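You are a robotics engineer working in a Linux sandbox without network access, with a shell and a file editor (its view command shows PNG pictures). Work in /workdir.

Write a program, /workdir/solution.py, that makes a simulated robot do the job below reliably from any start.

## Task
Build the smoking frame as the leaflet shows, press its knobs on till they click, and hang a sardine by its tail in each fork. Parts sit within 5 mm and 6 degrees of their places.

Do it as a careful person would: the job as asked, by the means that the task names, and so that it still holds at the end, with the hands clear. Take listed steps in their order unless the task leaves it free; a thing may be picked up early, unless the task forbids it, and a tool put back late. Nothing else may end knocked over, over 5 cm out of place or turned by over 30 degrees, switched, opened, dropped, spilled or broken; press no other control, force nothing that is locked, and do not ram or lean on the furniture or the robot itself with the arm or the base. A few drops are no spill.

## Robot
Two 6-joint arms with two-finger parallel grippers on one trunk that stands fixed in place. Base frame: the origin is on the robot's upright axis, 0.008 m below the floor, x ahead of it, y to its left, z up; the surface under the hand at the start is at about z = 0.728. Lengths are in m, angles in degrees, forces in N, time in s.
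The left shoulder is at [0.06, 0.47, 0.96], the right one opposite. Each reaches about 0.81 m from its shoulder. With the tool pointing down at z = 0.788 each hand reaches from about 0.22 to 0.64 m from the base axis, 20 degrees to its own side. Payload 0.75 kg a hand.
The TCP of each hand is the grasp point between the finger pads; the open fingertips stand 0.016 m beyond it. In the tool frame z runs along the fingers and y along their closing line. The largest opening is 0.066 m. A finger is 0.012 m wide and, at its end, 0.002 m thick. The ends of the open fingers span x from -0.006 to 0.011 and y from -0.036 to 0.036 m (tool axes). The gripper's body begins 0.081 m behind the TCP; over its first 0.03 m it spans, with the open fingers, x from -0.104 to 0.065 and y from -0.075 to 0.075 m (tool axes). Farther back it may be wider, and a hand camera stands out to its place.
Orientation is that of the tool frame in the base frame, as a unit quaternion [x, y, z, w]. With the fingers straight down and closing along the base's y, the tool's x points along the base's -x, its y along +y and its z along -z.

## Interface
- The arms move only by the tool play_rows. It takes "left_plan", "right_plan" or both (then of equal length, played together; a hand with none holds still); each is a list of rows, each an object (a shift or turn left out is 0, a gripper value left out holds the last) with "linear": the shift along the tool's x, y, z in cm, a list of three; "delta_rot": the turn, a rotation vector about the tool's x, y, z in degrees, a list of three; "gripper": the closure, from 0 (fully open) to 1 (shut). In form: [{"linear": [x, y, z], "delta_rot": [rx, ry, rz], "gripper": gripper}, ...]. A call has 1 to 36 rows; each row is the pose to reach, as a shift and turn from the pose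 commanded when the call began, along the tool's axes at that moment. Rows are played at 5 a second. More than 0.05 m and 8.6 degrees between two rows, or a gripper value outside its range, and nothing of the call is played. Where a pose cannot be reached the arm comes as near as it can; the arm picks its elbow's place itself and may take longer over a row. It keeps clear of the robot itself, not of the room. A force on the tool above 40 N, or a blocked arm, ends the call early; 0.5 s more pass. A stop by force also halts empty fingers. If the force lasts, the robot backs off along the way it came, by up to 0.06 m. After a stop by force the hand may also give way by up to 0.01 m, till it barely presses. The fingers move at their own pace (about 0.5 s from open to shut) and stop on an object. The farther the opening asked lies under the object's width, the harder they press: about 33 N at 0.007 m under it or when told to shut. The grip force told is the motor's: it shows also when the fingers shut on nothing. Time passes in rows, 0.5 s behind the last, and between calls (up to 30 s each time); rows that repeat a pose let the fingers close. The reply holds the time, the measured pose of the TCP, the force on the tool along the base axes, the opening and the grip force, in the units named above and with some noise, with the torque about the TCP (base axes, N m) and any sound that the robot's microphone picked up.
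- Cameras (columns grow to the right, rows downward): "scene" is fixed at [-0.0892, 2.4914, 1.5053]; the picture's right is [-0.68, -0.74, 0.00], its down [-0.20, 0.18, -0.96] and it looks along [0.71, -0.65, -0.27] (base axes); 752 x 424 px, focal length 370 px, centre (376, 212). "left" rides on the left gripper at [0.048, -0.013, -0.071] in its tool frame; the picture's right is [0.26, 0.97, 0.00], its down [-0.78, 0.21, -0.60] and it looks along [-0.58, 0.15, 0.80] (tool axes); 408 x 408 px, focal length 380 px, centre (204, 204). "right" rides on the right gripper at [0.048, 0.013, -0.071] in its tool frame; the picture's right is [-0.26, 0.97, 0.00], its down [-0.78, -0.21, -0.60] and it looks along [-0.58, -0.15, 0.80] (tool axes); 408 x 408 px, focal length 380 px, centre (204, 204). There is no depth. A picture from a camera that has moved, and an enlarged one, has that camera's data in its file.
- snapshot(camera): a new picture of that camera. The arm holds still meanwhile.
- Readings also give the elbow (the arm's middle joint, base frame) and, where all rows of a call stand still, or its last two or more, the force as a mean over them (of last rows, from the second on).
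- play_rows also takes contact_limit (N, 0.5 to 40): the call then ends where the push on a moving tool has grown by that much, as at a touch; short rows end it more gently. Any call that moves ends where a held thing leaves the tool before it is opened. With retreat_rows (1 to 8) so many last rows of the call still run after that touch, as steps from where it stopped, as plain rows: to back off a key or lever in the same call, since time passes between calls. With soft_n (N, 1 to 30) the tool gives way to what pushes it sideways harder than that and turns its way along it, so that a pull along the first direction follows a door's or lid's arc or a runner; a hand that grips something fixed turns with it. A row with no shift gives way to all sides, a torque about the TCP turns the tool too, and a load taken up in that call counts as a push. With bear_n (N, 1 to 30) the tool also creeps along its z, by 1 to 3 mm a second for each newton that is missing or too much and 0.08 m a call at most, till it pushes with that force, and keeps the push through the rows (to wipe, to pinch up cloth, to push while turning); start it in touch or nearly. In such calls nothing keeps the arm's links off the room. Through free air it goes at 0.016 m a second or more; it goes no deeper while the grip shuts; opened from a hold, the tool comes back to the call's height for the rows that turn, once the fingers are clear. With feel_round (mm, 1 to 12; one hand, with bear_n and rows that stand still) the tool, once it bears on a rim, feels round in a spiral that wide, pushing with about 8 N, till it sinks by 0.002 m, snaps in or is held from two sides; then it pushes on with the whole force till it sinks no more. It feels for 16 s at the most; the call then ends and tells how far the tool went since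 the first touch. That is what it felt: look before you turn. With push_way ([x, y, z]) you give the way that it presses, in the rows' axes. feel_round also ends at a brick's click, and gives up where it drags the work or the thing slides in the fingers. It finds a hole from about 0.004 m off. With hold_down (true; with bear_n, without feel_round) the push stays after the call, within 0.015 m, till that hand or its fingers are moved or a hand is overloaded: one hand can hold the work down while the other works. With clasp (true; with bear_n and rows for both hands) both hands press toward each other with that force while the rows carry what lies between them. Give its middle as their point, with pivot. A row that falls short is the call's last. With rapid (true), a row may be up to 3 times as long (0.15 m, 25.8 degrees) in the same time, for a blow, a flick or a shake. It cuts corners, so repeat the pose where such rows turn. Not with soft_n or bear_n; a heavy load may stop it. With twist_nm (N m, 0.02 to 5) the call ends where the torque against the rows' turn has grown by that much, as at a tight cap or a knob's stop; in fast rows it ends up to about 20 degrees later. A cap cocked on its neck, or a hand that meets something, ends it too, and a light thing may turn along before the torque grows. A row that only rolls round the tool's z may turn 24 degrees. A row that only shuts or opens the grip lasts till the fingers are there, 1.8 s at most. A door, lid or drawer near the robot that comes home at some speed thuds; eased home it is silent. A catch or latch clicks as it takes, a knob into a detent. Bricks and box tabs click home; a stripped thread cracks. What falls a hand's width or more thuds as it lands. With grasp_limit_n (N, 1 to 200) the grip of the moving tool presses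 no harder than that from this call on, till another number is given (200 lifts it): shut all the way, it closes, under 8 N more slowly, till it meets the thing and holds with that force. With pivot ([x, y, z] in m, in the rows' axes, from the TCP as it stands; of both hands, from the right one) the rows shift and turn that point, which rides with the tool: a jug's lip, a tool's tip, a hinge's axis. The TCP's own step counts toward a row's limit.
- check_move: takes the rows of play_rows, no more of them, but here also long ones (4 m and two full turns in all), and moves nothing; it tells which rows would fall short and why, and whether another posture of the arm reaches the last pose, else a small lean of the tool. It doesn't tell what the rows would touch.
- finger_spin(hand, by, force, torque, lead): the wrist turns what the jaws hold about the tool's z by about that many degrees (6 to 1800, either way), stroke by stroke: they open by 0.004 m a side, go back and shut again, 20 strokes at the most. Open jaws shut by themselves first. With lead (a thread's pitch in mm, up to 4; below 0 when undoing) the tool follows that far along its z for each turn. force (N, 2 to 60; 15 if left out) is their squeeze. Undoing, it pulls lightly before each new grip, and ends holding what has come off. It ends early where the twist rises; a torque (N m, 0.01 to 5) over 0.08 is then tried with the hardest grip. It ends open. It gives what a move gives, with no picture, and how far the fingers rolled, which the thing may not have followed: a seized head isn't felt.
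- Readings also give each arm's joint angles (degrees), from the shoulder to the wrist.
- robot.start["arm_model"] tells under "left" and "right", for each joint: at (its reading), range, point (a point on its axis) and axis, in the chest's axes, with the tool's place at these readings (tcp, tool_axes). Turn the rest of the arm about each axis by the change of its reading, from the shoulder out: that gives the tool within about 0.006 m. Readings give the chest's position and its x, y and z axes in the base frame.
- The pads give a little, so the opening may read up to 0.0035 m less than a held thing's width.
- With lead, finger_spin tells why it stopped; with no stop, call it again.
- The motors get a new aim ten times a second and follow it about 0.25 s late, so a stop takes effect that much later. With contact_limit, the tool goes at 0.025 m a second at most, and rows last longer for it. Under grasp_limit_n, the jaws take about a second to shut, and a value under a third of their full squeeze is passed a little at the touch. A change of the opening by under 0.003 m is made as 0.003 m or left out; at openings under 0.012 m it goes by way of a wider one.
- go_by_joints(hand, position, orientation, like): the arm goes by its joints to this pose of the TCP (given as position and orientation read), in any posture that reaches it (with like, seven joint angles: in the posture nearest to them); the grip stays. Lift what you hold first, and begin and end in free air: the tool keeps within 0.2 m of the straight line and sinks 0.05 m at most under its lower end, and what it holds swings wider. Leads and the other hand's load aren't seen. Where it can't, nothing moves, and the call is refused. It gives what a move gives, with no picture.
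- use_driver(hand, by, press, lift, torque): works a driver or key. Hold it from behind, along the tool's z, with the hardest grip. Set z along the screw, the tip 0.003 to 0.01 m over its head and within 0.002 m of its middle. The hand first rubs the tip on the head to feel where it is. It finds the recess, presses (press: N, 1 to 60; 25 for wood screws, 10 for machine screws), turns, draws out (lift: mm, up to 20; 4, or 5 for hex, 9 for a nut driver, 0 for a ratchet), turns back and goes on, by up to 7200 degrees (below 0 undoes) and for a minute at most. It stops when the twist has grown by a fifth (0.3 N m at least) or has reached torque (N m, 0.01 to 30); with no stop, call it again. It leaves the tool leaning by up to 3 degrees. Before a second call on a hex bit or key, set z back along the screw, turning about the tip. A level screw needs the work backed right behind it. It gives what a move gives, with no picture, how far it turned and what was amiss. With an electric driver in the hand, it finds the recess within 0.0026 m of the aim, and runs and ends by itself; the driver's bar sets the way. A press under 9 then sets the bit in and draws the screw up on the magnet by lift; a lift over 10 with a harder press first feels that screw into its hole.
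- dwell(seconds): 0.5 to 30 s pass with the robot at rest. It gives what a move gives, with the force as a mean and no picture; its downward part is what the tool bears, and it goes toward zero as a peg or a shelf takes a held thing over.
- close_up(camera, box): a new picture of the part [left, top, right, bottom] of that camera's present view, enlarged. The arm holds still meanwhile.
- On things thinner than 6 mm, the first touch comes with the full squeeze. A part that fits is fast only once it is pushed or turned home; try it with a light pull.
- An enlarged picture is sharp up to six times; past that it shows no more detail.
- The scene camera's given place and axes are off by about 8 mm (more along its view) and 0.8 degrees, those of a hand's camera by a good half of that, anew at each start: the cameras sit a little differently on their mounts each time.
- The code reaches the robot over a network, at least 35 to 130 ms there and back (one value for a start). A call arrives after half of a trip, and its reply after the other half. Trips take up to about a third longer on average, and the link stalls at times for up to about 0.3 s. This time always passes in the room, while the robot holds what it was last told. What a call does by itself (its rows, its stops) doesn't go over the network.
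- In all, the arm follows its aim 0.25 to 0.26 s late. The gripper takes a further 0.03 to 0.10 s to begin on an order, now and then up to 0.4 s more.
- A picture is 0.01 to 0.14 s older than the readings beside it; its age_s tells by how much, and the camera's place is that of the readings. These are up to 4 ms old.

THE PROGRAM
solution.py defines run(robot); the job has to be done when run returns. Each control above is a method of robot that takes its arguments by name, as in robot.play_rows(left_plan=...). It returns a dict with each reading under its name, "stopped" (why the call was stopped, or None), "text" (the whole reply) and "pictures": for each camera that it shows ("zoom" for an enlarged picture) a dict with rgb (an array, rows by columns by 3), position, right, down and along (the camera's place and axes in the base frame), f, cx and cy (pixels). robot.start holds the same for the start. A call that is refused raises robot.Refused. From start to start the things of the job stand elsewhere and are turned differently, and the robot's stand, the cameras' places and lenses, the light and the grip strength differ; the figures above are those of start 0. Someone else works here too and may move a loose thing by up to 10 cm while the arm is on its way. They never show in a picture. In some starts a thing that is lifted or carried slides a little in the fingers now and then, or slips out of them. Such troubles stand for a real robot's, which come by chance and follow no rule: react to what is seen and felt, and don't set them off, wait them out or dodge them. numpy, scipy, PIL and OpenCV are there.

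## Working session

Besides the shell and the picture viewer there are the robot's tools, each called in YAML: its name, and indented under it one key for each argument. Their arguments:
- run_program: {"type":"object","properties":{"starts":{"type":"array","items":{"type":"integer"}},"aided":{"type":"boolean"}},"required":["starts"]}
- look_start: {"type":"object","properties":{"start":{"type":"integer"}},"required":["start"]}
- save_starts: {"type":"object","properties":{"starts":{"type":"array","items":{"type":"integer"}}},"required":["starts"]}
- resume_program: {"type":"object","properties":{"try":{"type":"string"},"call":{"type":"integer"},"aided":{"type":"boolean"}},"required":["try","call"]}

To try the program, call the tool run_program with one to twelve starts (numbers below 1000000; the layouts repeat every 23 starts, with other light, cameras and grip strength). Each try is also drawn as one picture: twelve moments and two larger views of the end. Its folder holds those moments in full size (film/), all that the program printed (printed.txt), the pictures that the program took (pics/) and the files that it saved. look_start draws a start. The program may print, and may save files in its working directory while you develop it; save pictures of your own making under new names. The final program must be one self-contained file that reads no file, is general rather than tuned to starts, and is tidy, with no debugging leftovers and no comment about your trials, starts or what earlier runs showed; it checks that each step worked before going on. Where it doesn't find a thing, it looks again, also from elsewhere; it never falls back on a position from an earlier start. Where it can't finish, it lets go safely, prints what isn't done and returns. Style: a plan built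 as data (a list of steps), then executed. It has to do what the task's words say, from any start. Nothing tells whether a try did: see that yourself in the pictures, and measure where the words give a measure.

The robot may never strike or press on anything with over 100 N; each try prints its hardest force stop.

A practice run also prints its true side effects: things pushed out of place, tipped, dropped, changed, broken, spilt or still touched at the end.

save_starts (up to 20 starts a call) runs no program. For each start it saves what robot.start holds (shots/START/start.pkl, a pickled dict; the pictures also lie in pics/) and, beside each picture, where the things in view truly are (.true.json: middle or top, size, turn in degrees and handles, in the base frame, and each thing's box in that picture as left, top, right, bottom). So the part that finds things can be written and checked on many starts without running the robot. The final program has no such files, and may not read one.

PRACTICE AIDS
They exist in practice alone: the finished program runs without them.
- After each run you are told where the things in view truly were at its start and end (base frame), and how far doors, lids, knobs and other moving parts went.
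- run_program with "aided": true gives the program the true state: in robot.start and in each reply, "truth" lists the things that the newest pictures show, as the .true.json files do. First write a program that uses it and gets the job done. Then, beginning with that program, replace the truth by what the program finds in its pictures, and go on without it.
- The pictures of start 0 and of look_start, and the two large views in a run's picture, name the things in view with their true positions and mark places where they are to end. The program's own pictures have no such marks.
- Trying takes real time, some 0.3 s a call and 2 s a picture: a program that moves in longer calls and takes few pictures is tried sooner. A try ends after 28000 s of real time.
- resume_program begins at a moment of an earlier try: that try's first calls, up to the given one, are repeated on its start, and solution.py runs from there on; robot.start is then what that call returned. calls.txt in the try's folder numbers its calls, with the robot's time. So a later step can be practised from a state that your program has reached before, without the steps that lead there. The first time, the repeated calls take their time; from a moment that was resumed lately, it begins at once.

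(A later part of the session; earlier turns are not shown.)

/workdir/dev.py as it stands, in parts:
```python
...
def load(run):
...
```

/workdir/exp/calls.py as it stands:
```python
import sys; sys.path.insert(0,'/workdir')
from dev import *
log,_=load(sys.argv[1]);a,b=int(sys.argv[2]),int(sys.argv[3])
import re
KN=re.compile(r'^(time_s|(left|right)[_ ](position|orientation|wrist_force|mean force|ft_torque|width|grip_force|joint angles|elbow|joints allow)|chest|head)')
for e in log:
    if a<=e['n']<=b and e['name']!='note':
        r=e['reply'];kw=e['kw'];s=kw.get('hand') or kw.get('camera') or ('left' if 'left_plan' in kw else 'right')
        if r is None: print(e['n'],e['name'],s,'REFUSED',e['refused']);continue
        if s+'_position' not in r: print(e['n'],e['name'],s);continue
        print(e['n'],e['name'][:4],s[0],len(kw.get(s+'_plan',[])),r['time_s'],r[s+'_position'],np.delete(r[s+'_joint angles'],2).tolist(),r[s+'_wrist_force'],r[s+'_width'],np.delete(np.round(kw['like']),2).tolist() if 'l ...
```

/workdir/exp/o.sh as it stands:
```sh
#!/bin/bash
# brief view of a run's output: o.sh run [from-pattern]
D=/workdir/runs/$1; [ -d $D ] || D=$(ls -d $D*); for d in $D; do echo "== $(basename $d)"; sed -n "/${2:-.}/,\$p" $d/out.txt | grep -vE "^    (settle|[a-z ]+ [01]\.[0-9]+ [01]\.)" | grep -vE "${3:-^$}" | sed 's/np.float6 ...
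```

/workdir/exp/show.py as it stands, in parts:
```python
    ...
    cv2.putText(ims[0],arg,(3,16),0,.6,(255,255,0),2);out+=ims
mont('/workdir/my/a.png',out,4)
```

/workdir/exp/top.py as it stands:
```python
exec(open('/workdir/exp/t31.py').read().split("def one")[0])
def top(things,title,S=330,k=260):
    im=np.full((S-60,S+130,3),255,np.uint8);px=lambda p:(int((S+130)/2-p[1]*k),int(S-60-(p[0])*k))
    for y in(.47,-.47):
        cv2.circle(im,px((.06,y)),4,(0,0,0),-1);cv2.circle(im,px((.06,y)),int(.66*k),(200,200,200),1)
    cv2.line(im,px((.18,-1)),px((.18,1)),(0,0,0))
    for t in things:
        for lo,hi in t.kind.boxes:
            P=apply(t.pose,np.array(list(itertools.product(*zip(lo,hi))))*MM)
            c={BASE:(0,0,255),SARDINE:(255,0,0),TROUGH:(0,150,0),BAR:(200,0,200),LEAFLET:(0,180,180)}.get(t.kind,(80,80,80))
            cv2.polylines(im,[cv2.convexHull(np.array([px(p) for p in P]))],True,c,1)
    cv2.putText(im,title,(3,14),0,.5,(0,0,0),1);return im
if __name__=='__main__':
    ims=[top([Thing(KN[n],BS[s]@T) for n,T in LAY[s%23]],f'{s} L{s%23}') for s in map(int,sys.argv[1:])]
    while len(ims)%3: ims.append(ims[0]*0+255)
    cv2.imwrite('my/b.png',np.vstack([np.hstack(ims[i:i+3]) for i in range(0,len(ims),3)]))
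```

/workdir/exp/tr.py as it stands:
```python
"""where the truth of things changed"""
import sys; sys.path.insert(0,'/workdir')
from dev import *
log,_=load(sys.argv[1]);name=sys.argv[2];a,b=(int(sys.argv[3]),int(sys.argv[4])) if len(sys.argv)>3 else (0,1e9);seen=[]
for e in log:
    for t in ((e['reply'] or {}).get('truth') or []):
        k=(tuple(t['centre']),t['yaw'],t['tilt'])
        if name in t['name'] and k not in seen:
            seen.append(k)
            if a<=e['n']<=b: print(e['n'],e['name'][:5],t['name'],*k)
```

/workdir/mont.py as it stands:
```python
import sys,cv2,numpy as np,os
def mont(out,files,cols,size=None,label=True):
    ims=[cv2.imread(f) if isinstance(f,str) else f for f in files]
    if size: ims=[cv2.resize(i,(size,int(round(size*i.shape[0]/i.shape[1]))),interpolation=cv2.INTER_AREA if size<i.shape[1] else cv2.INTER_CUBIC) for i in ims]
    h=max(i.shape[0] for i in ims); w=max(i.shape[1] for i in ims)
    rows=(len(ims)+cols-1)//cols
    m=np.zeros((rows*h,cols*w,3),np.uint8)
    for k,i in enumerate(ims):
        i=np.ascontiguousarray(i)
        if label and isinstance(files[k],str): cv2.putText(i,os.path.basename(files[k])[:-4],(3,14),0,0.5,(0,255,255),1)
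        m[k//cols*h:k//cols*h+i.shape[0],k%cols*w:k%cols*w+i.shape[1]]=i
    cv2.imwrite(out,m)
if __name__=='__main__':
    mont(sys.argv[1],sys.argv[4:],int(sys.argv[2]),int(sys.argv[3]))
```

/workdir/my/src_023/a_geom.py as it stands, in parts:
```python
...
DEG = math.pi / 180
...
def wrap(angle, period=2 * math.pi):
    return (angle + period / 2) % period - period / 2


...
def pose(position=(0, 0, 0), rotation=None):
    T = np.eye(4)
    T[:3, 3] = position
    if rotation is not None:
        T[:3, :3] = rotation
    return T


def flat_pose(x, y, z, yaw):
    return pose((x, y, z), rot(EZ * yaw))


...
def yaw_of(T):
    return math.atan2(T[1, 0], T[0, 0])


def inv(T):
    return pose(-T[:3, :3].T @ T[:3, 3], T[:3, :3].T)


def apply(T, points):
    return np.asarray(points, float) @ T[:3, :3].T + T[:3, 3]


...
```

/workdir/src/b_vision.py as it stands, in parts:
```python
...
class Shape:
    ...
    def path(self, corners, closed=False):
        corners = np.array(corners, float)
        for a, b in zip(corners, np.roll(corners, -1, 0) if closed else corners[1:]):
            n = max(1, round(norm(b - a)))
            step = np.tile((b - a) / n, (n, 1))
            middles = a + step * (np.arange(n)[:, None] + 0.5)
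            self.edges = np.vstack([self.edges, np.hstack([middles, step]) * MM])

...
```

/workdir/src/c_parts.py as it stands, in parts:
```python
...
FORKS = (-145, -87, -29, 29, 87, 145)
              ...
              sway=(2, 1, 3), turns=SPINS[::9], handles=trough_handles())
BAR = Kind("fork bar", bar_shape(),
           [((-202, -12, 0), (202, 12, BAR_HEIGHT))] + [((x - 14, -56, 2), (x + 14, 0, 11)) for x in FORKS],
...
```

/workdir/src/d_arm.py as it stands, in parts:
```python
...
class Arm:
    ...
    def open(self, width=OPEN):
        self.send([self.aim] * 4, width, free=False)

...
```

View /workdir/runs/024_start1/film.png

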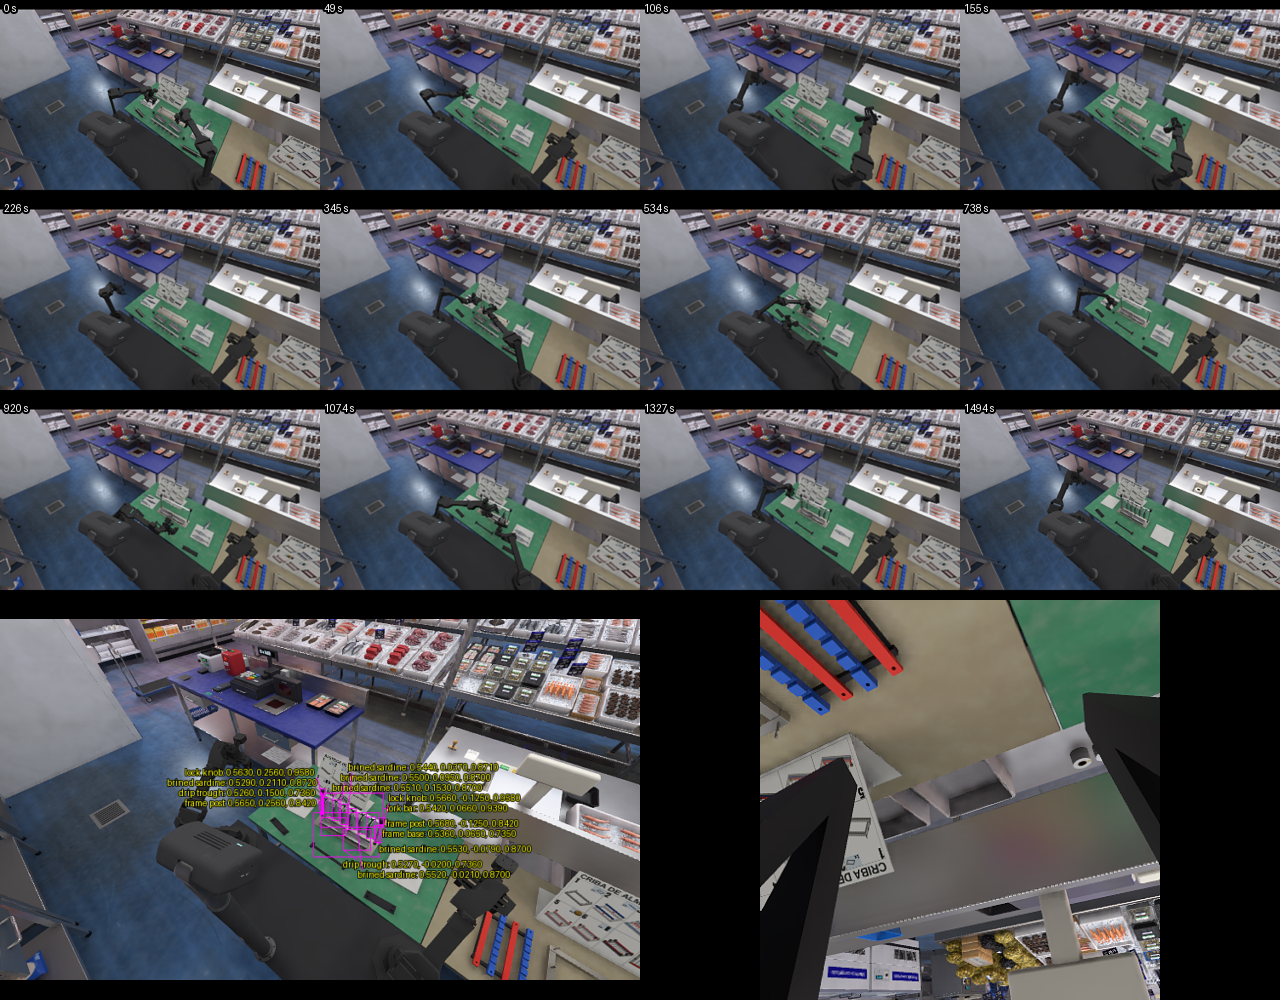

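```bash
cd /workdir && cat > exp/hung.py <<'E'
"""hung fish over time, in the bar's frame"""
import sys; sys.path.insert(0,'/workdir')
from dev import *
import collections
for run in sys.argv[1:]:
    log,_=load(run);bar=None;H=collections.defaultdict(list);print('==',run)
    for e in log:
        T=((e['reply'] or {}).get('truth') or [])
        for t in T:
            if t['name']=='fork bar': bar=flat_pose(*t['centre'],t['yaw']*DEG)@pose((0,.022,-.006));bt=t['tilt']
        for t in T:
            if 'sardine' in t['name'] and bar is not None and bar[2,3]>.85:
                p=apply(inv(bar),t['centre'])*1000
                if abs(p[2]+65)<12 and -70<p[1]<10 and abs(p[0])<170:
                    k=min(FORKS,key=lambda f:abs(f-p[0]));v=(round(p[0]-k),round(p[1]),round(p[2]),round(wrap(t['yaw']-yaw_of(bar)/DEG-90,180)),round(t['tilt']))
                    if not H[k] or np.abs(np.subtract(H[k][-1][2],v)).max()>1: H[k].append((e['n'],round(e['reply'].get('time_s',0)),v))
    for k,h in H.items(): print(k,' '.join(f'{n}:{",".join(map(str,v))}' for n,t,v in h))
E
python3 exp/hung.py 024_start13 024_start1 024_start7 024_start49
```

```text
== 024_start13Traceback (most recent call last):
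  File "/workdir/exp/hung.py", line 10, in <module>
    if t['name']=='fork bar': bar=flat_pose(*t['centre'],t['yaw']*DEG)@pose((0,.022,-.006));bt=t['tilt']
                                  ^^^^^^^^^
NameError: name 'flat_pose' is not defined
```

```bash
cd /workdir && sed -i 's/from dev import \*/from off import */' exp/hung.py && python3 exp/hung.py 024_start13 024_start1 024_start7 024_start49 | cut -c1-700; cat off.py | head -30
```

```text
== 024_start13
-145 499:0,-64,-58,-58,90 506:0,-58,-58,23,91 507:1,-49,-58,24,91 508:1,-40,-59,25,91 509:1,-31,-59,28,91 510:0,-22,-60,30,91 517:1,-21,-60,-4,91 518:0,-22,-62,-40,90 558:0,-22,-62,-43,90 568:-1,-22,-61,12,91 569:1,-29,-61,24,90 570:1,-31,-61,6,91 571:0,-31,-61,11,91 573:1,-41,-61,8,89 574:0,-40,-61,-5,90 575:0,-40,-61,-18,90 576:1,-41,-61,14,90 600:1,-42,-60,-37,90 601:1,-43,-60,-6,89 607:1,-43,-60,9,90 608:1,-43,-60,-2,89 609:1,-43,-60,2,92
145 546:4,-61,-60,63,91 554:-2,-54,-59,-13,91 555:0,-54,-57,11,91 556:-1,-47,-59,-12,91 557:-1,-38,-58,-11,91 558:-1,-30,-58,-9,91 559:-1,-21,-58,-7,91 567:1,-20,-61,-6,91 568:0,-22,-61,9,91 569:0,-28,-61,-69,90 570:0,-31,-61,5,91 571:0,-31,-61,1,91 572:1,-31,-61,-3,91 573:0,-39,-61,-5,90 574:0,-39,-61,2,90 576:0,-40,-60,8,90 600:1,-41,-60,16,90 601:0,-41,-60,-6,89 607:0,-41,-60,-20,90 608:0,-41,-60,0,90 610:1,-42,-60,-2,92
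-87 588:2,-64,-55,0,91 596:1,-55,-59,-4,92 597:1,-46,-58,1,92 598:1,-38,-59,0,92 599:0,-28,-59,-1,92 600:1,-20,-58,0,92 607:-1,-20,-60,23,92 645:2,-67,-63,-7,92 652:0,-66,-59,-4,91 658:0,-57,-59,15,91 659:0,-48,-58,10,91 660:0,-39,-58,7,91 661:0,-30,-59,17,91 662:0,-21,-58,10,91 669:0,-21,-62,28,91 670:1,-22,-62,-23,90 671:1,-23,-62,-17,90 701:-1,-26,-62,14,91 702:0,-31,-61,14,91 703:1,-32,-61,-39,91 710:1,-35,-61,-19,90 711:0,-38,-61,21,90 749:-2,-38,-61,-83,90 750:0,-39,-61,30,90 771:0,-38,-61,-12,90 772:0,-40,-61,5,89 773:0,-40,-61,-6,90 774:0,-40,-61,20,90 775:0,-42,-61,40,90 776:0,-42,-61,31,90 777:-1,-42,-61,17,90 778:-1,-42,-61,5,90 779:-1,-41,-61,10,90 780:0,-42,-60,-14,90 781:0,-42,
87 691:2,-60,-56,29,91 698:2,-55,-60,-2,92 699:1,-55,-60,-33,92 700:1,-47,-61,7,91 701:0,-39,-60,-4,92 702:2,-29,-58,-7,92 703:1,-20,-59,-6,92 710:1,-19,-60,-8,93 711:0,-22,-62,4,89 749:0,-21,-62,9,89 750:1,-20,-62,0,89 771:1,-18,-63,4,88 772:0,-15,-62,2,88 773:0,-13,-63,4,89 774:0,-13,-63,7,89 775:0,-12,-63,2,89 776:0,-12,-63,-1,89 778:0,-13,-63,5,89 779:0,-13,-63,-3,89 780:1,-14,-63,1,88 781:0,-13,-63,-5,88
-29 730:1,-62,-57,-5,93 737:1,-54,-60,-2,93 738:1,-46,-59,-1,93 739:1,-38,-59,-1,93 740:0,-28,-58,-2,93 741:1,-20,-59,-2,93 748:0,-19,-61,0,92 749:0,-22,-62,-2,89 750:0,-21,-62,2,89 771:0,-18,-63,-3,89 772:0,-17,-62,7,89 773:-1,-15,-63,1,89 774:0,-13,-63,2,89 775:0,-13,-63,-3,89 776:0,-13,-63,6,89 777:0,-13,-63,3,89 778:0,-13,-63,0,88 779:0,-13,-63,5,89 780:1,-12,-63,3,89 781:0,-13,-63,-8,88
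== 024_start1
-145 444:-1,-64,-57,-84,90 451:-2,-57,-60,27,90 452:-1,-49,-60,-23,90 453:0,-41,-60,-7,91 454:0,-32,-61,-5,91 455:-1,-23,-62,-3,91 462:-1,-21,-62,1,91 463:0,-19,-62,74,90 464:1,-19,-62,-56,90 497:-1,-24,-62,63,90 498:1,-27,-62,-49,90 499:0,-32,-61,2,91 500:-1,-32,-61,35,91 507:0,-33,-61,33,91 508:0,-34,-61,-14,90 552:0,-35,-61,-10,90 553:1,-35,-61,39,90 620:0,-37,-61,1,88
145 488:-2,-62,-59,17,91 495:0,-57,-58,-23,91 496:0,-49,-58,-21,91 497:0,-37,-59,-9,92 498:0,-28,-58,-6,92 499:-1,-20,-58,-6,92 506:0,-17,-61,2,92 507:1,-20,-62,6,89 508:0,-14,-62,-1,89 509:0,-12,-63,4,89 539:-1,-12,-63,-1,89 540:0,-12,-63,2,89 541:0,-12,-63,-2,89 551:0,-12,-63,1,89 552:1,-11,-63,10,89 553:0,-11,-63,3,89 586:-1,-11,-63,-23,89 587:0,-12,-63,-3,89 588:0,-11,-63,4,89 589:0,-12,-63,0,89 591:0,-12,-63,2,89 592:0,-12,-63,-1,89 594:0,-12,-63,1,89 595:0,-11,-63,3,89 596:0,-12,-63,5,89 597:0,-12,-63,-4,89 679:0,-11,-63,6,89 680:0,-11,-63,2,89
-87 529:-2,-65,-59,39,90 536:1,-55,-57,19,92 537:1,-55,-58,-4,92 538:1,-46,-58,19,92 539:0,-39,-58,6,94 540:1,-31,-58,5,94 541:1,-21,-57,5,94 551:0,-20,-61,2,92 552:0,-24,-62,-1,89 553:0,-23,-62,1,89 586:-1,-23,-62,-22,89 587:0,-21,-62,-3,89 588:0,-17,-62,0,89 589:0,-13,-63,-8,89 592:0,-13,-63,4,89 593:0,-13,-63,6,89 594:0,-13,-63,8,89 595:0,-13,-63,-1,89 597:0,-13,-63,5,89 678:-1,-14,-63,-6,88 679:0,-13,-63,2,88 680:0,-13,-63,-3,89
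87 577:0,-64,-59,49,91 584:0,-53,-59,-4,92 585:0,-45,-59,-6,92 586:0,-36,-59,-3,93 587:0,-28,-58,-3,93 588:-1,-19,-59,-3,93 595:-1,-18,-60,11,93 596:0,-21,-62,0,89 597:0,-21,-62,3,88 628:0,-18,-62,2,88 629:0,-16,-62,4,88 637:0,-14,-63,-1,88 638:0,-12,-63,2,89 639:0,-12,-63,0,89 678:-1,-12,-63,-7,89 679:1,-12,-63,14,89 680:0,-12,-63,2,89
-29 618:0,-64,-58,-5,91 625:0,-54,-61,8,92 626:-1,-54,-60,20,92 627:1,-45,-58,9,93 628:0,-37,-59,9,93 629:0,-28,-59,9,93 630:0,-20,-59,7,93 637:0,-17,-62,-2,93 638:0,-21,-62,4,88 639:0,-21,-62,-2,88 678:0,-19,-62,9,89 679:0,-17,-62,-8,89 680:0,-14,-63,2,88
29 660:0,-63,-56,-1,92 667:0,-54,-57,1,92 668:0,-47,-57,-1,92 669:0,-37,-57,-1,92 670:0,-29,-57,-2,92 671:0,-19,-57,-2,92 678:-1,-18,-62,9,93 679:0,-22,-62,2,89 680:0,-20,-62,-2,89
== 024_start7
-145 413:2,-66,-56,63,90 420:-1,-54,-58,-13,91 421:-1,-46,-59,-8,91 422:0,-37,-59,-7,91 423:0,-29,-60,-7,91 424:0,-20,-59,-4,91 431:0,-20,-61,-17,91 432:0,-21,-62,46,90 459:0,-21,-62,-36,90 461:0,-22,-62,-19,90 463:0,-23,-62,-16,90 465:0,-23,-62,-18,90 509:0,-22,-62,32,90 510:0,-24,-62,-7,90 511:0,-30,-62,-28,90 512:0,-30,-62,-54,90 513:0,-30,-62,-19,90 514:-1,-34,-62,2,90 547:0,-34,-62,11,89 548:-1,-34,-62,-3,89 590:0,-36,-62,13,89 591:0,-36,-61,6,89 600:0,-37,-61,0,89 601:0,-37,-61,-4,89 602:0,-37,-61,7,89 635:0,-37,-61,9,89 643:0,-37,-61,5,89 644:0,-37,-61,-1,89
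145 452:-2,-67,-59,-10,91 459:-3,-57,-60,-76,91 461:-1,-51,-60,-46,95 462:-3,-45,-60,-29,100 463:-3,-39,-60,-21,105 464:-3,-32,-63,-16,109 477:-3,-68,-60,-15,110 485:0,-65,-58,-11,91 494:-1,-56,-57,-27,91 495:-1,-56,-57,3,91 496:0,-47,-58,-20,91 497:0,-38,-58,-4,91 498:0,-30,-58,-23,91 499:0,-20,-58,-20,91 509:-2,-17,-60,18,91 510:0,-20,-62,-66,90 511:0,-24,-62,8,90 512:0,-25,-62,6,90 513:0,-26,-62,1,89 514:0,-27,-62,-4,89 547:0,-26,-62,-2,89 588:0,-25,-62,3,89 589:0,-24,-63,0,89 590:0,-23,-63,-7,89 591:0,-23,-63,-4,89 600:-1,-21,-63,-2,89 601:0,-19,-63,0,88 602:0,-18,-63,-4,89 633:0,-15,-63,1,88 634:0,-14,-63,-4,89 635:0,-14,-63,0,89 643:-1,-13,-63,-13,89 644:0,-14,-63,1,89
-87 528:-1,-64,-55,83,90 535:0,-55,-59,8,92 536:0,-46,-60,12,92 537:0,-36,-59,9,92 538:1,-29,-59,8,92 539:0,-19,-60,10,92 546:1,-19,-62,-6,92 547:0,-21,-63,4,89 548:0,-21,-63,0,89 588:0,-21,-63,-2,88 589:0,-19,-63,1,89 590:0,-16,-63,1,89 600:0,-14,-63,2,89 601:1,-12,-63,4,88 602:0,-12,-63,-3,89 642:0,-12,-63,-1,89 643:0,-12,-63,4,89 644:0,-12,-63,0,89
87 579:0,-64,-60,-19,91 586:2,-55,-61,-11,92 587:1,-46,-60,-14,93 588:1,-37,-60,-11,93 589:1,-28,-60,-10,93 590:1,-20,-60,-9,93 601:0,-21,-63,-1,89 602:0,-21,-63,-3,89 643:0,-19,-63,5,89 644:0,-14,-63,1,89 670:0,-14,-63,5,89 671:0,-14,-63,-1,89
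-29 623:-1,-63,-57,63,90 630:-1,-54,-59,-4,92 631:-1,-53,-59,18,93 632:-1,-45,-60,-3,93 633:-1,-37,-59,-3,93 634:-1,-28,-59,-2,93 635:-1,-19,-60,0,93 642:-3,-18,-60,14,93 643:1,-23,-63,13,89 644:0,-19,-63,1,89 670:0,-16,-63,3,89 671:0,-12,-63,-2,89
29 661:1,-66,-57,13,91 668:0,-54,-60,-1,92 669:1,-46,-60,-1,92 670:0,-37,-60,1,92 671:0,-29,-60,2,92 672:2,-19,-59,2,92 679:1,-19,-62,-1,93 680:0,-23,-63,-1,89 681:0,-17,-63,-4,88
== 024_start49
-145 479:1,-65,-59,-24,89 486:0,-56,-58,-2,91 487:1,-46,-58,16,91 488:-2,-38,-58,20,91 489:-1,-29,-59,21,91 490:0,-20,-59,17,91 500:1,-19,-60,3,91 501:1,-21,-62,9,90 536:0,-23,-62,-52,90 543:0,-24,-62,-14,90 544:0,-27,-61,18,91 545:0,-31,-61,-17,90 546:1,-34,-61,0,89 642:1,-34,-61,5,89 686:0,-34,-61,22,89 687:0,-33,-61,11,90 688:0,-34,-61,-3,89 703:0,-34,-61,4,90 704:0,-35,-61,-1,89 705:0,-36,-62,-9,89 706:1,-36,-62,-1,90 708:1,-37,-62,4,89 709:0,-36,-61,8,90 710:0,-39,-61,-4,89 712:0,-38,-61,4,89 713:-1,-38,-61,0,89 714:0,-37,-61,-7,89 715:0,-37,-61,-44,90
145 525:0,-65,-59,-11,91 532:1,-56,-57,-13,91 533:1,-47,-59,-15,91 534:0,-37,-59,-13,91 535:-1,-30,-59,-12,91 536:1,-20,-60,-11,91 543:1,-20,-63,-2,92 544:0,-24,-62,-7,90 545:1,-26,-62,-4,89 546:1,-25,-62,-1,89 578:0,-22,-62,-3,89 579:0,-18,-62,1,89 580:0,-13,-62,1,89 581:0,-13,-63,-2,89 588:1,-13,-63,-4,88 589:1,-13,-63,2,89 642:1,-13,-63,-1,88 674:1,-13,-63,2,89 686:1,-12,-63,18,89 687:0,-13,-63,4,89 688:1,-13,-63,-1,89 703:1,-13,-63,3,89 705:0,-12,-63,1,89 707:0,-14,-63,-12,89 708:0,-12,-63,2,88 709:0,-14,-63,-3,89 710:0,-12,-63,-10,89 711:0,-12,-63,2,89 712:0,-12,-62,-2,89 713:0,-12,-63,0,89 714:0,-13,-63,-2,89 715:0,-11,-62,-26,89
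-87 568:1,-60,-57,-76,90 575:2,-54,-59,-2,92 576:1,-53,-58,1,92 577:1,-46,-58,-4,92 578:1,-37,-58,-3,92 579:0,-28,-59,-5,92 580:1,-19,-59,-4,92 587:0,-18,-60,-7,92 588:0,-22,-62,-2,88 589:0,-20,-62,0,88 633:1,-17,-62,4,89 634:0,-13,-62,0,88 635:1,-12,-63,-6,89 642:1,-12,-63,-8,89 686:0,-12,-63,1,89 687:0,-12,-63,-2,89 705:-1,-13,-63,-8,89 706:0,-13,-63,10,88 707:0,-12,-63,-2,89 708:0,-12,-63,-10,89 709:0,-12,-63,2,89 710:0,-13,-63,0,89 714:0,-12,-63,-10,89 715:0,-12,-62,-40,89
87 624:0,-61,-59,-14,90 631:-1,-54,-58,7,92 632:0,-45,-59,7,92 633:0,-37,-59,6,92 634:0,-28,-60,11,92 635:-1,-20,-59,12,92 641:0,-18,-61,-1,92 642:1,-21,-62,-1,89 686:0,-19,-62,8,89 687:-1,-19,-62,-1,89 688:1,-16,-62,-3,88 703:0,-13,-63,1,89 705:0,-13,-63,-5,88 706:0,-14,-63,-3,88 707:1,-14,-63,0,88 708:0,-13,-63,-3,88 711:0,-12,-63,0,89 712:1,-12,-62,3,89 713:0,-12,-64,0,89 714:1,-13,-63,12,89 715:-1,-11,-62,-53,90
-29 662:2,-62,-57,46,91 669:0,-53,-57,-2,93 670:0,-45,-58,-1,93 671:1,-37,-58,0,93 672:1,-27,-58,1,93 673:2,-18,-59,0,93 686:0,-18,-61,-2,92 687:0,-20,-62,2,89 688:0,-19,-62,-5,88 703:0,-14,-62,-2,88 704:0,-12,-62,4,89 705:0,-13,-63,2,88 706:1,-13,-63,-2,88 707:0,-12,-63,4,88 708:0,-12,-63,0,88 709:0,-12,-63,-6,89 710:0,-13,-63,-3,89 711:0,-12,-63,-1,89 712:0,-12,-63,-6,89 713:0,-12,-63,-4,89 714:0,-12,-63,-7,89 715:-1,-12,-62,-36,89
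"""offline: loads the sources and a run"""
import glob,time
from dev import *
for f in sorted(glob.glob('/workdir/src/[a-y]_*.py')): exec(compile(open(f).read(),f,'exec'))
class Fake:
    def __init__(s,log,pics):
        s.start=dict(log[0]['reply']); s.start['pictures']={p['cam']:dict(p,rgb=rgb(p)) for p in pics if p['n']==0}
    def note(s,**kw): pass
def notes(log,key): return [e['kw'] for e in log if e['name']=='note' and key in e['kw']]
def truths(log,upto=None):
    out=[]
    for e in log:
        if upto is not None and e['n']>upto: break
        r=e['reply']
        if r and r.get('truth'):
            t=r['truth']; t=t if isinstance(t,list) else [x for v in t.values() for x in v]
            for x in t:
                out=[o for o in out if not(o['name']==x['name'] and np.linalg.norm(np.subtract(o['centre'],x['centre']))<0.015)]+[x]
    return out
def setup(run,cls=None,cal=True):
    log,pics=load(run); L=(cls or Lookout)(Fake(log,pics))
    n=notes(log,'errors')
    if n and cal:
        for a in L.arms:
            e=n[-1]['errors'][a.side]; a.learn(e if len(e)==24 else np.r_[e[:16],e[20:]] if len(e)==28 else np.r_[e,e[14],np.zeros(8)]); a.seen_mount=a.mount()
        L.room.table=n[-1]['base'][2,3]
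    out=[]
    for p in pics:
        if p['cam']=='scene': continue
        a=L.arms[p['cam']=='right']; a.read(p['read']); P=a.develop(dict(p,rgb=rgb(p))); P.n=p['n']; P.zoom=p['zoom']; P.truth=p['truth']; out.append(P)
```

```bash
cd /workdir && python3 exp/calls.py 024_start13 605 612; python3 exp/tr.py 024_start13 "" 565 616 | cut -c1-90 | grep -vE "trough|base" | awk '{printf "%s %s %s%s%s %s %s | ", $1,$4,$5,$6,$7,$8,$9; if(NR%3==0) print ""}' | tail -42; python3 - <<'E'
import sys; sys.path.insert(0,'/workdir')
from dev import *
log,_=load('024_start13')
for e in log:
    if e['n']==608 and e['reply']: print([t for t in e['reply']['truth'] if 'sard' in t['name']][0])
E
```

```text
605 close_up left
606 close_up left
607 play r 6 1354.0 [0.4667, 0.0969, 0.8548] [64.0, 64.4, 65.5, -133.8, 54.4, -34.5] [-3.1, -5.2, 2.1] 0.034  
608 play r 4 1355.5 [0.4673, 0.0976, 0.8547] [64.0, 64.7, 64.9, -133.6, 54.4, -34.5] [-3.3, -5.4, 3.5] 0.049  
609 play r 12 1358.5 [0.4144, 0.0697, 0.8522] [68.3, 58.2, 81.4, -133.7, 63.7, -28.3] [2.8, 5.4, -4.5] 0.049  
610 play l 12 1362.2 [0.2896, 0.24, 1.0083] [24.2, -26.0, 141.1, 61.7, 41.2, -17.2] [2.6, -1.8, 0.6] 0.0659  
611 close_up left
612 close_up left
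567 sardine (0.461,0.16,0.872) 141.0 90 | 567 sardine (0.489,-0.129,0.873) 179.0 91 | 568 bar (0.473,0.016,0.939) -85.0 2 | 
568 sardine (0.46,0.161,0.872) -163.0 91 | 568 sardine (0.486,-0.128,0.872) -166.0 91 | 568 knob (0.513,-0.171,0.958) 162.0 1 | 
569 sardine (0.453,0.159,0.872) 29.0 90 | 569 sardine (0.48,-0.129,0.872) -64.0 90 | 569 knob (0.513,-0.172,0.958) 163.0 1 | 
570 sardine (0.451,0.159,0.872) -169.0 91 | 570 sardine (0.477,-0.129,0.872) -170.0 91 | 570 knob (0.477,0.207,0.958) -64.0 1 | 
571 sardine (0.451,0.16,0.872) -164.0 91 | 571 sardine (0.477,-0.129,0.872) -174.0 91 | 572 sardine (0.451,0.159,0.872) -165.0 91 | 
572 sardine (0.477,-0.13,0.872) -178.0 91 | 573 sardine (0.442,0.158,0.872) 13.0 89 | 573 sardine (0.469,-0.13,0.872) 0.0 90 | 
573 knob (0.477,0.207,0.958) -65.0 1 | 574 sardine (0.442,0.159,0.872) 0.0 90 | 574 sardine (0.469,-0.13,0.872) 7.0 90 | 
575 sardine (0.442,0.159,0.872) -13.0 90 | 575 sardine (0.468,-0.13,0.872) 7.0 89 | 576 sardine (0.442,0.158,0.872) 19.0 90 | 
576 sardine (0.468,-0.13,0.873) 13.0 90 | 585 sardine (0.44,-0.335,0.735) -93.0 1 | 586 sardine (0.439,-0.337,0.821) -93.0 1 | 
587 sardine (0.361,0.022,1.017) -171.0 91 | 588 sardine (0.424,0.097,0.878) -175.0 91 | 589 sardine (0.424,0.097,0.878) -174.0 91 | 
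596 sardine (0.433,0.099,0.874) -179.0 92 | 597 sardine (0.442,0.1,0.875) -174.0 92 | 598 sardine (0.45,0.1,0.874) -175.0 92 | 
599 sardine (0.459,0.102,0.874) -176.0 92 | 600 sardine (0.441,0.158,0.873) -32.0 90 | 600 sardine (0.467,0.102,0.875) -175.0 92 | 
600 sardine (0.467,-0.131,0.873) 21.0 90 | 601 sardine (0.439,0.158,0.873) -1.0 89 | 601 sardine (0.467,-0.13,0.873) -1.0 89 | 
604 sardine (0.467,0.102,0.875) -174.0 92 | 607 sardine (0.439,0.158,0.873) 14.0 90 | 607 sardine (0.467,0.104,0.873) -152.0 92 | 
607 sardine (0.467,-0.13,0.873) -15.0 90 | 608 sardine (0.439,0.158,0.873) 3.0 89 | 608 sardine (0.416,0.096,0.82) -172.0 90 | 
608 sardine (0.467,-0.13,0.873) 5.0 90 | 609 sardine (0.439,0.158,0.873) -173.0 92 | 609 sardine (0.402,0.084,0.8) -163.0 95 | 
609 sardine (0.466,-0.131,0.873) -174.0 91 | 609 knob (0.513,-0.172,0.958) 162.0 1 | 610 sardine (0.438,0.158,0.873) -174.0 92 | 
610 sardine (0.466,-0.131,0.873) -177.0 92 | 613 sardine (0.465,-0.131,0.873) -177.0 92 | 615 sardine (0.402,0.084,0.799) -163.0 95 | 
616 sardine (0.402,0.084,0.799) -163.0 94 | {'name': 'brined sardine', 'centre': [0.439, 0.158, 0.873], 'size': [0.187, 0.036, 0.019], 'yaw': 3.0, 'tilt': 89, 'foot_top_z': [0.779, 0.966]}
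```

```bash
cd /workdir && cat dev.py | head -50; cat > exp/pic.py <<'E'
"""pic.py run n[:cam] ... : raw pictures"""
import sys; sys.path.insert(0,'/workdir')
from dev import *
import glob
out=[]
for a in sys.argv[1:]:
    if 'start' in a: I=pickle.load(open(glob.glob(f'/workdir/runs/{a}/**/imgs.pkl',recursive=True)[0],'rb'));continue
    n,_,c=a.partition(':')
    for (k,cam),b in I.items():
        if k==int(n) and (cam[0]==c or not c and cam!='scene'):
            im=cv2.imdecode(np.frombuffer(b,np.uint8),1)
            if cam=='scene': im=im[120:340,270:490]
            im=cv2.resize(im,(350,350),interpolation=cv2.INTER_AREA);cv2.putText(im,f'{n} {cam}',(3,16),0,.6,(255,255,0),2);out.append(im)
mont('/workdir/my/a.png',out,4)
E
python3 exp/pic.py 024_start13 605 607 608 609 612
```

```text
import pickle,glob,json,os,sys
import numpy as np,cv2
np.set_printoptions(precision=3,suppress=True,linewidth=220)
from mont import mont
def load(run):
    run=glob.glob(f'/workdir/runs/{run}*')[0] if not os.path.isdir(f'/workdir/runs/{run}') else f'/workdir/runs/{run}'
    log=pickle.load(open(run+'/log.pkl','rb'))
    last=None;pics=[];imgs=pickle.load(open(run+'/imgs.pkl','rb'))
    for e in log:
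        r=e['reply']
        if r is None: continue
        if 'left_position' in r: last=e
        for c,p in r['pictures'].items():
            cam=e['kw'].get('camera',c)
            pics.append(dict(p,jpg=imgs[(e['n'],c)],cam=cam,n=e['n'],read=last['reply'],tag=last['tag'],truth=r.get('truth'),zoom=c=='zoom'))
    return log,pics
def bgr(p): return cv2.imdecode(np.frombuffer(p['jpg'],np.uint8),1)
def rgb(p): return np.ascontiguousarray(bgr(p)[...,::-1])
def campose(p):
    T=np.eye(4);R=np.column_stack([p['right'],p['down'],p['along']]);u,_,v=np.linalg.svd(R);T[:3,:3]=u@v;T[:3,3]=p['position'];return T
def proj(p,T,X):
    c=(np.asarray(X)-T[:3,3])@T[:3,:3];return c[...,:2]/c[...,2:]*p['f']+[p['cx']-0.5,p['cy']-0.5]
def draw(im,sights,x,scale=2,col=None):
    im=cv2.resize(np.ascontiguousarray(im),None,fx=scale,fy=scale,interpolation=cv2.INTER_CUBIC)
    for s in sights:
        s.measure(x,4);sup=s.support(x)
        for a,g in zip(s.at,sup):
            u,v=np.round((a+0.5)*scale-0.5).astype(int);im[v:v+2,u:u+2]=col or ((0,255,255) if g>0.4 else (0,0,255))
    return im
```

View /workdir/my/a.png

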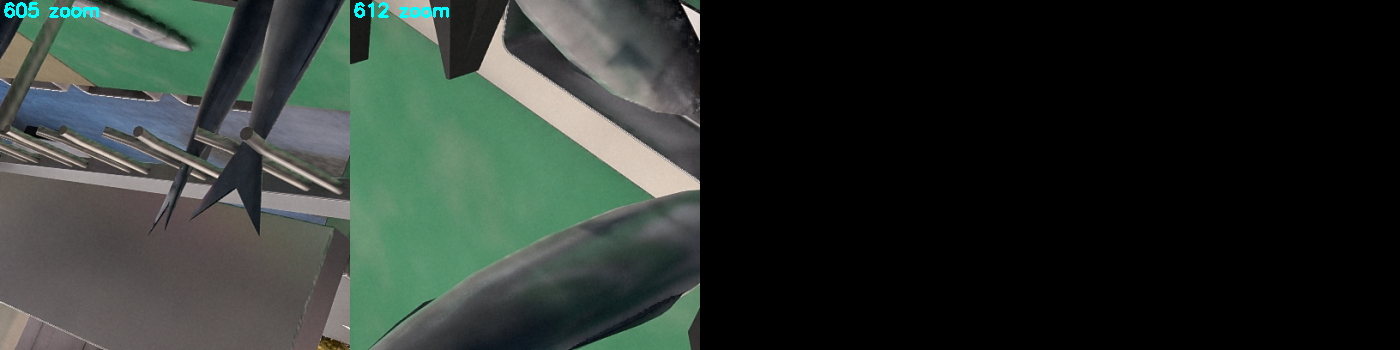

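```bash
cd /workdir && X="^    (fit|shut)|^   (lag|bear|rest|haul)|Not done|hover off|end off"; exp/o.sh 024_start5 "knob at .190" "$X" | head -50;  exp/o.sh 024_start9 "fork bar at" "$X" | head -90; exp/o.sh 024_start49 "sardine at +29" "$X" | head -8
```

```text
== 024_start5
the knob at -190 try 1 call 371
 put right ((0.3), ([40., 27., 69., 0., 85., 3.])) call 380
 sits [ 0. -0.3 0.6 -0.5 0.2 0. ]
the knob at +190 try 1 call 408
 put left ((0.1), ([30., 22., 76., -2., 67., 8.])) call 421
 LOST knob 457
 sits [ 0. 0.1 0.2 -0.3 0.5 0. ]
the sardine at -145 try 1 call 464
 put right ((5.2), ([ 64., 60., 70., -76., 90., -50.])) call 472
the sardine at -145: no free way for the right arm
the sardine at -145 try 2 call 472
 put right ((5.2), ([ 64., 60., 70., -76., 90., -50.])) call 472
the sardine at -145: no free way for the right arm
the sardine at -145 try 3 call 472
 put right ((5.7), ([ 64., 60., 70., -76., 90., -50.])) call 472
the sardine at -145 try 4 call 478
 put right ((6.5), ([ 64., 60., 70., -76., 90., -50.])) call 484
the sardine at -145: no free way for the right arm
the sardine at -145 try 5 call 484
 put right ((6.5), ([ 64., 60., 70., -76., 90., -50.])) call 484
the sardine at -145: no free way for the right arm
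the sardine at -145 try 6 call 484
 put right ((5.9), ([ 64., 60., 70., -76., 90., -50.])) call 484
the sardine at -145 try 7 call 489
 put right ((6.9), ([ 64., 60., 70., -76., 90., -50.])) call 495
the sardine at -145: no free way for the right arm
the sardine at -145 try 8 call 495
 put right ((7.4), ([ 64., 60., 70., -76., 90., -50.])) call 495
the sardine at -145: no free way for the right arm
the sardine at -145 try 9 call 495
 put right ((7.3), ([ 64., 60., 70., -76., 90., -50.])) call 495
the sardine at -145 try 10 call 500
 put right ((10.4), ([ 64., 60., 70., -76., 90., -50.])) call 507
the sardine at -145: no free way for the right arm
the sardine at -145 try 11 call 507
 put right ((8.4), ([ 64., 60., 70., -76., 90., -50.])) call 507
the sardine at -145: no free way for the right arm
the sardine at -145 try 12 call 507
 put right ((8.4), ([ 64., 60., 70., -76., 90., -50.])) call 507
the sardine at -145 try 13 call 512
 put right ((12.5), ([ 65., 62., 68., -83., 96., 131.])) call 519
the sardine at -145: no free way for the right arm
the sardine at -145 try 14 call 519
 put right ((11.9), ([ 65., 62., 68., -83., 96., 131.])) call 519
the sardine at -145: no free way for the right arm
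Giving up: the sardine at -145 was tried 14 times
END 520 cpu 211
== 024_start9
the fork bar at +0 try 1 call 288
 slide right post 44.7 [-6. 2. 57.] [ 29. 51. 86. 74. -35. -49.] call 288
 slid [ 0.5633 -0.0835 0.716 ] -109.8296974463387
the fork bar at +0 try 2 call 318
 sweep 6 335
 put right ((1.7), ([ 27., 46., 49., 32., 59., 124.])) call 341
 LOST post 384
 sits [ 0.1 -0.4 0.2 1.1 -0.1 -0. ]
the knob at -190 try 1 call 390
 put left ((0.7), ([35., 43., 52., -9., 35., 12.])) call 401
 sits [-0.2 -0.2 0.5 0.2 -0.1 -0. ]
the knob at +190 try 1 call 432
 put right ((0.1), ([ 22., 21., 77., 2., 67., -11.])) call 442
 sits [ 0.2 -0.5 1.9 -0.3 -0.4 -0. ]
the sardine at -145 try 1 call 475
 put left ((0.4), ([ 45., 54., 77., 45., -40., -32.])) call 485
 LOST sardine 514
 sits [ 0.2 -16.3 1.7 -6.6 0.3 0.5]
the sardine at +145 try 1 call 520
 put right ((0.3), ([ 49., 44., 103., 73., -74., -31.])) call 532
 sits [ 2.2 -8.8 -7. -1. -0.3 0.6]
the sardine at -87 try 1 call 600
 put right ((8.0), ([ 54., 66., 52., 78., -51., -62.])) call 610
the sardine at -87: a straight move is out of reach
the sardine at -87 try 2 call 631
 put right None call 633
the sardine at -87 try 3 call 641
 put right None call 647
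the sardine at -87 try 4 call 653
 put right None call 660
the sardine at -87 try 5 call 665
 put left None call 672
the sardine at -87 try 6 call 677
 LOST sardine 679
the sardine at -87: the sardine is not to be seen where it was expected
the sardine at -87 try 7 call 679
 sweep 5 690
 put left None call 698
the sardine at -87 try 8 call 703
the sardine at -87: the sardine is not to be seen where it was expected
the sardine at -87 try 9 call 705
 sweep 4 713
 put left None call 723
the sardine at -87 try 10 call 729
 put left None call 736
the sardine at -87 try 11 call 742
 LOST sardine 744
the sardine at -87: the sardine is not to be seen where it was expected
the sardine at -87 try 12 call 744
 sweep 4 753
 put left None call 759
the sardine at -87 try 13 call 765
 LOST sardine 767
the sardine at -87: the sardine is not to be seen where it was expected
the sardine at -87 try 14 call 767
 sweep 5 778
 put left None call 784
Giving up: the sardine at -87 was tried 14 times
END 790 cpu 262
== 024_start49
the sardine at +29 try 1 call 694
 slide right post 9.8 [-6. -2. 57.] [ 29. 43. 108. -13. -33. 6.] call 694
 slid [0.4733 0.0068 0.715 ] -94.20347719845117
the sardine at +29 try 2 call 715
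the sardine at +29: a move was refused: row 1 steps farther than a row can; nothing moved
the sardine at +29 try 3 call 716
the sardine at +29: a move was refused: row 1 steps farther than a row can; nothing moved
```

```bash
cd /workdir && python3 exp/hung.py 024_start9 | cut -c1-600; python3 exp/calls.py 024_start49 711 718; python3 exp/calls.py 024_start13 249 252; python3 exp/top.py 49 13 9 5 18 22 11 57 80
```

```text
== 024_start9
-145 489:2,-66,-57,68,90 496:1,-56,-58,6,91 497:0,-48,-59,8,91 498:-1,-39,-59,26,91 499:0,-30,-59,21,91 500:0,-22,-60,20,91 507:0,-22,-61,15,91 508:0,-24,-62,-67,90 509:-1,-28,-62,63,91 510:0,-30,-62,-12,91 511:-1,-31,-62,45,91 512:-1,-39,-62,20,91 513:-1,-39,-62,18,91 514:0,-39,-62,-9,91 515:0,-39,-62,-2,91 552:0,-40,-63,0,92
145 536:1,-60,-56,9,94 543:1,-57,-63,4,97 550:1,-47,-62,-1,98 551:0,-39,-61,2,98 552:0,-29,-61,0,98 553:-1,-26,-61,0,98 554:0,-20,-61,1,100 561:0,-47,-62,-3,93 562:0,-56,-64,0,93 568:3,-62,-60,-2,91 578:1,-54,-60,-29,91 579:1,-54,-57,-26,91 580:1,-45,-58,-23,92 581:2,-36,-58,-24,91 582:1,-27,-58,-21,91 583:1,-19,-59,-14,91 589:0,-19,-62,4,91 590:0,-21,-62,76,90 591:0,-24,-62,38,90 592:1,-30,-61,-31,91 593:0,-31,-61,19,91 594:0,-32,-61,3,91 595:-1,-36,-62,47,91 596:0,-37,-62,33,91 630:1,-37,-63,3,92 631:0,-42,-63,-2,93
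-87 615:1,-62,-55,69,91 622:2,-58,-63,1,96 628:2,-49,-62,-2,96 629:1,-40,-61,1,96 630:1,-32,-61,3,96 631:0,-24,-60,-2,97 632:1,-59,-65,-23,92
711 play r 6 1643.3 [0.4815, -0.1914, 0.7691] [35.8, 38.5, 121.2, 9.7, -37.6, -2.5] [12.7, -10.8, -2.4] 0.0112  
712 play r 6 1645.2 [0.4805, -0.1911, 0.769] [35.8, 38.5, 121.3, 9.3, -37.8, -2.0] [9.7, -15.1, 0.6] 0.0112  
713 play r 9 1647.6 [0.4802, -0.1908, 0.7688] [35.8, 38.5, 121.3, 9.2, -37.6, -2.1] [10.4, -13.9, -6.3] 0.0112  
714 play r 4 1649.2 [0.4742, -0.1815, 0.7698] [36.9, 38.4, 121.4, 8.7, -37.6, -2.0] [7.8, -10.7, -6.2] 0.0307  
715 play r 12 1652.2 [0.402, -0.1673, 0.8081] [43.6, 28.1, 134.0, 7.5, -41.1, -1.1] [2.4, 1.8, -3.2] 0.0283  
716 play_rows right REFUSED row 1 steps farther than a row can; nothing moved
717 play_rows right REFUSED row 1 steps farther than a row can; nothing moved
718 play_rows right REFUSED row 1 steps farther than a row can; nothing moved
249 close_up right
250 close_up right
251 play l 36 566.3 [0.2582, 0.4216, 1.5311] [8.3, -19.2, 28.6, 5.5, 88.7, -13.5] [0.2, -0.9, 0.8] 0.0659  ['left hand out of reach, approached as far as the arm can: row 29 (row 29: the arm is stretched; short by 0.016 m and 2.0 degrees)']
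252 play l 15 570.6 [0.271, 0.5225, 1.2112] [-14.8, -35.6, 94.9, 0.9, 95.4, 0.2] [2.7, 0.3, 3.5] 0.0659  
```

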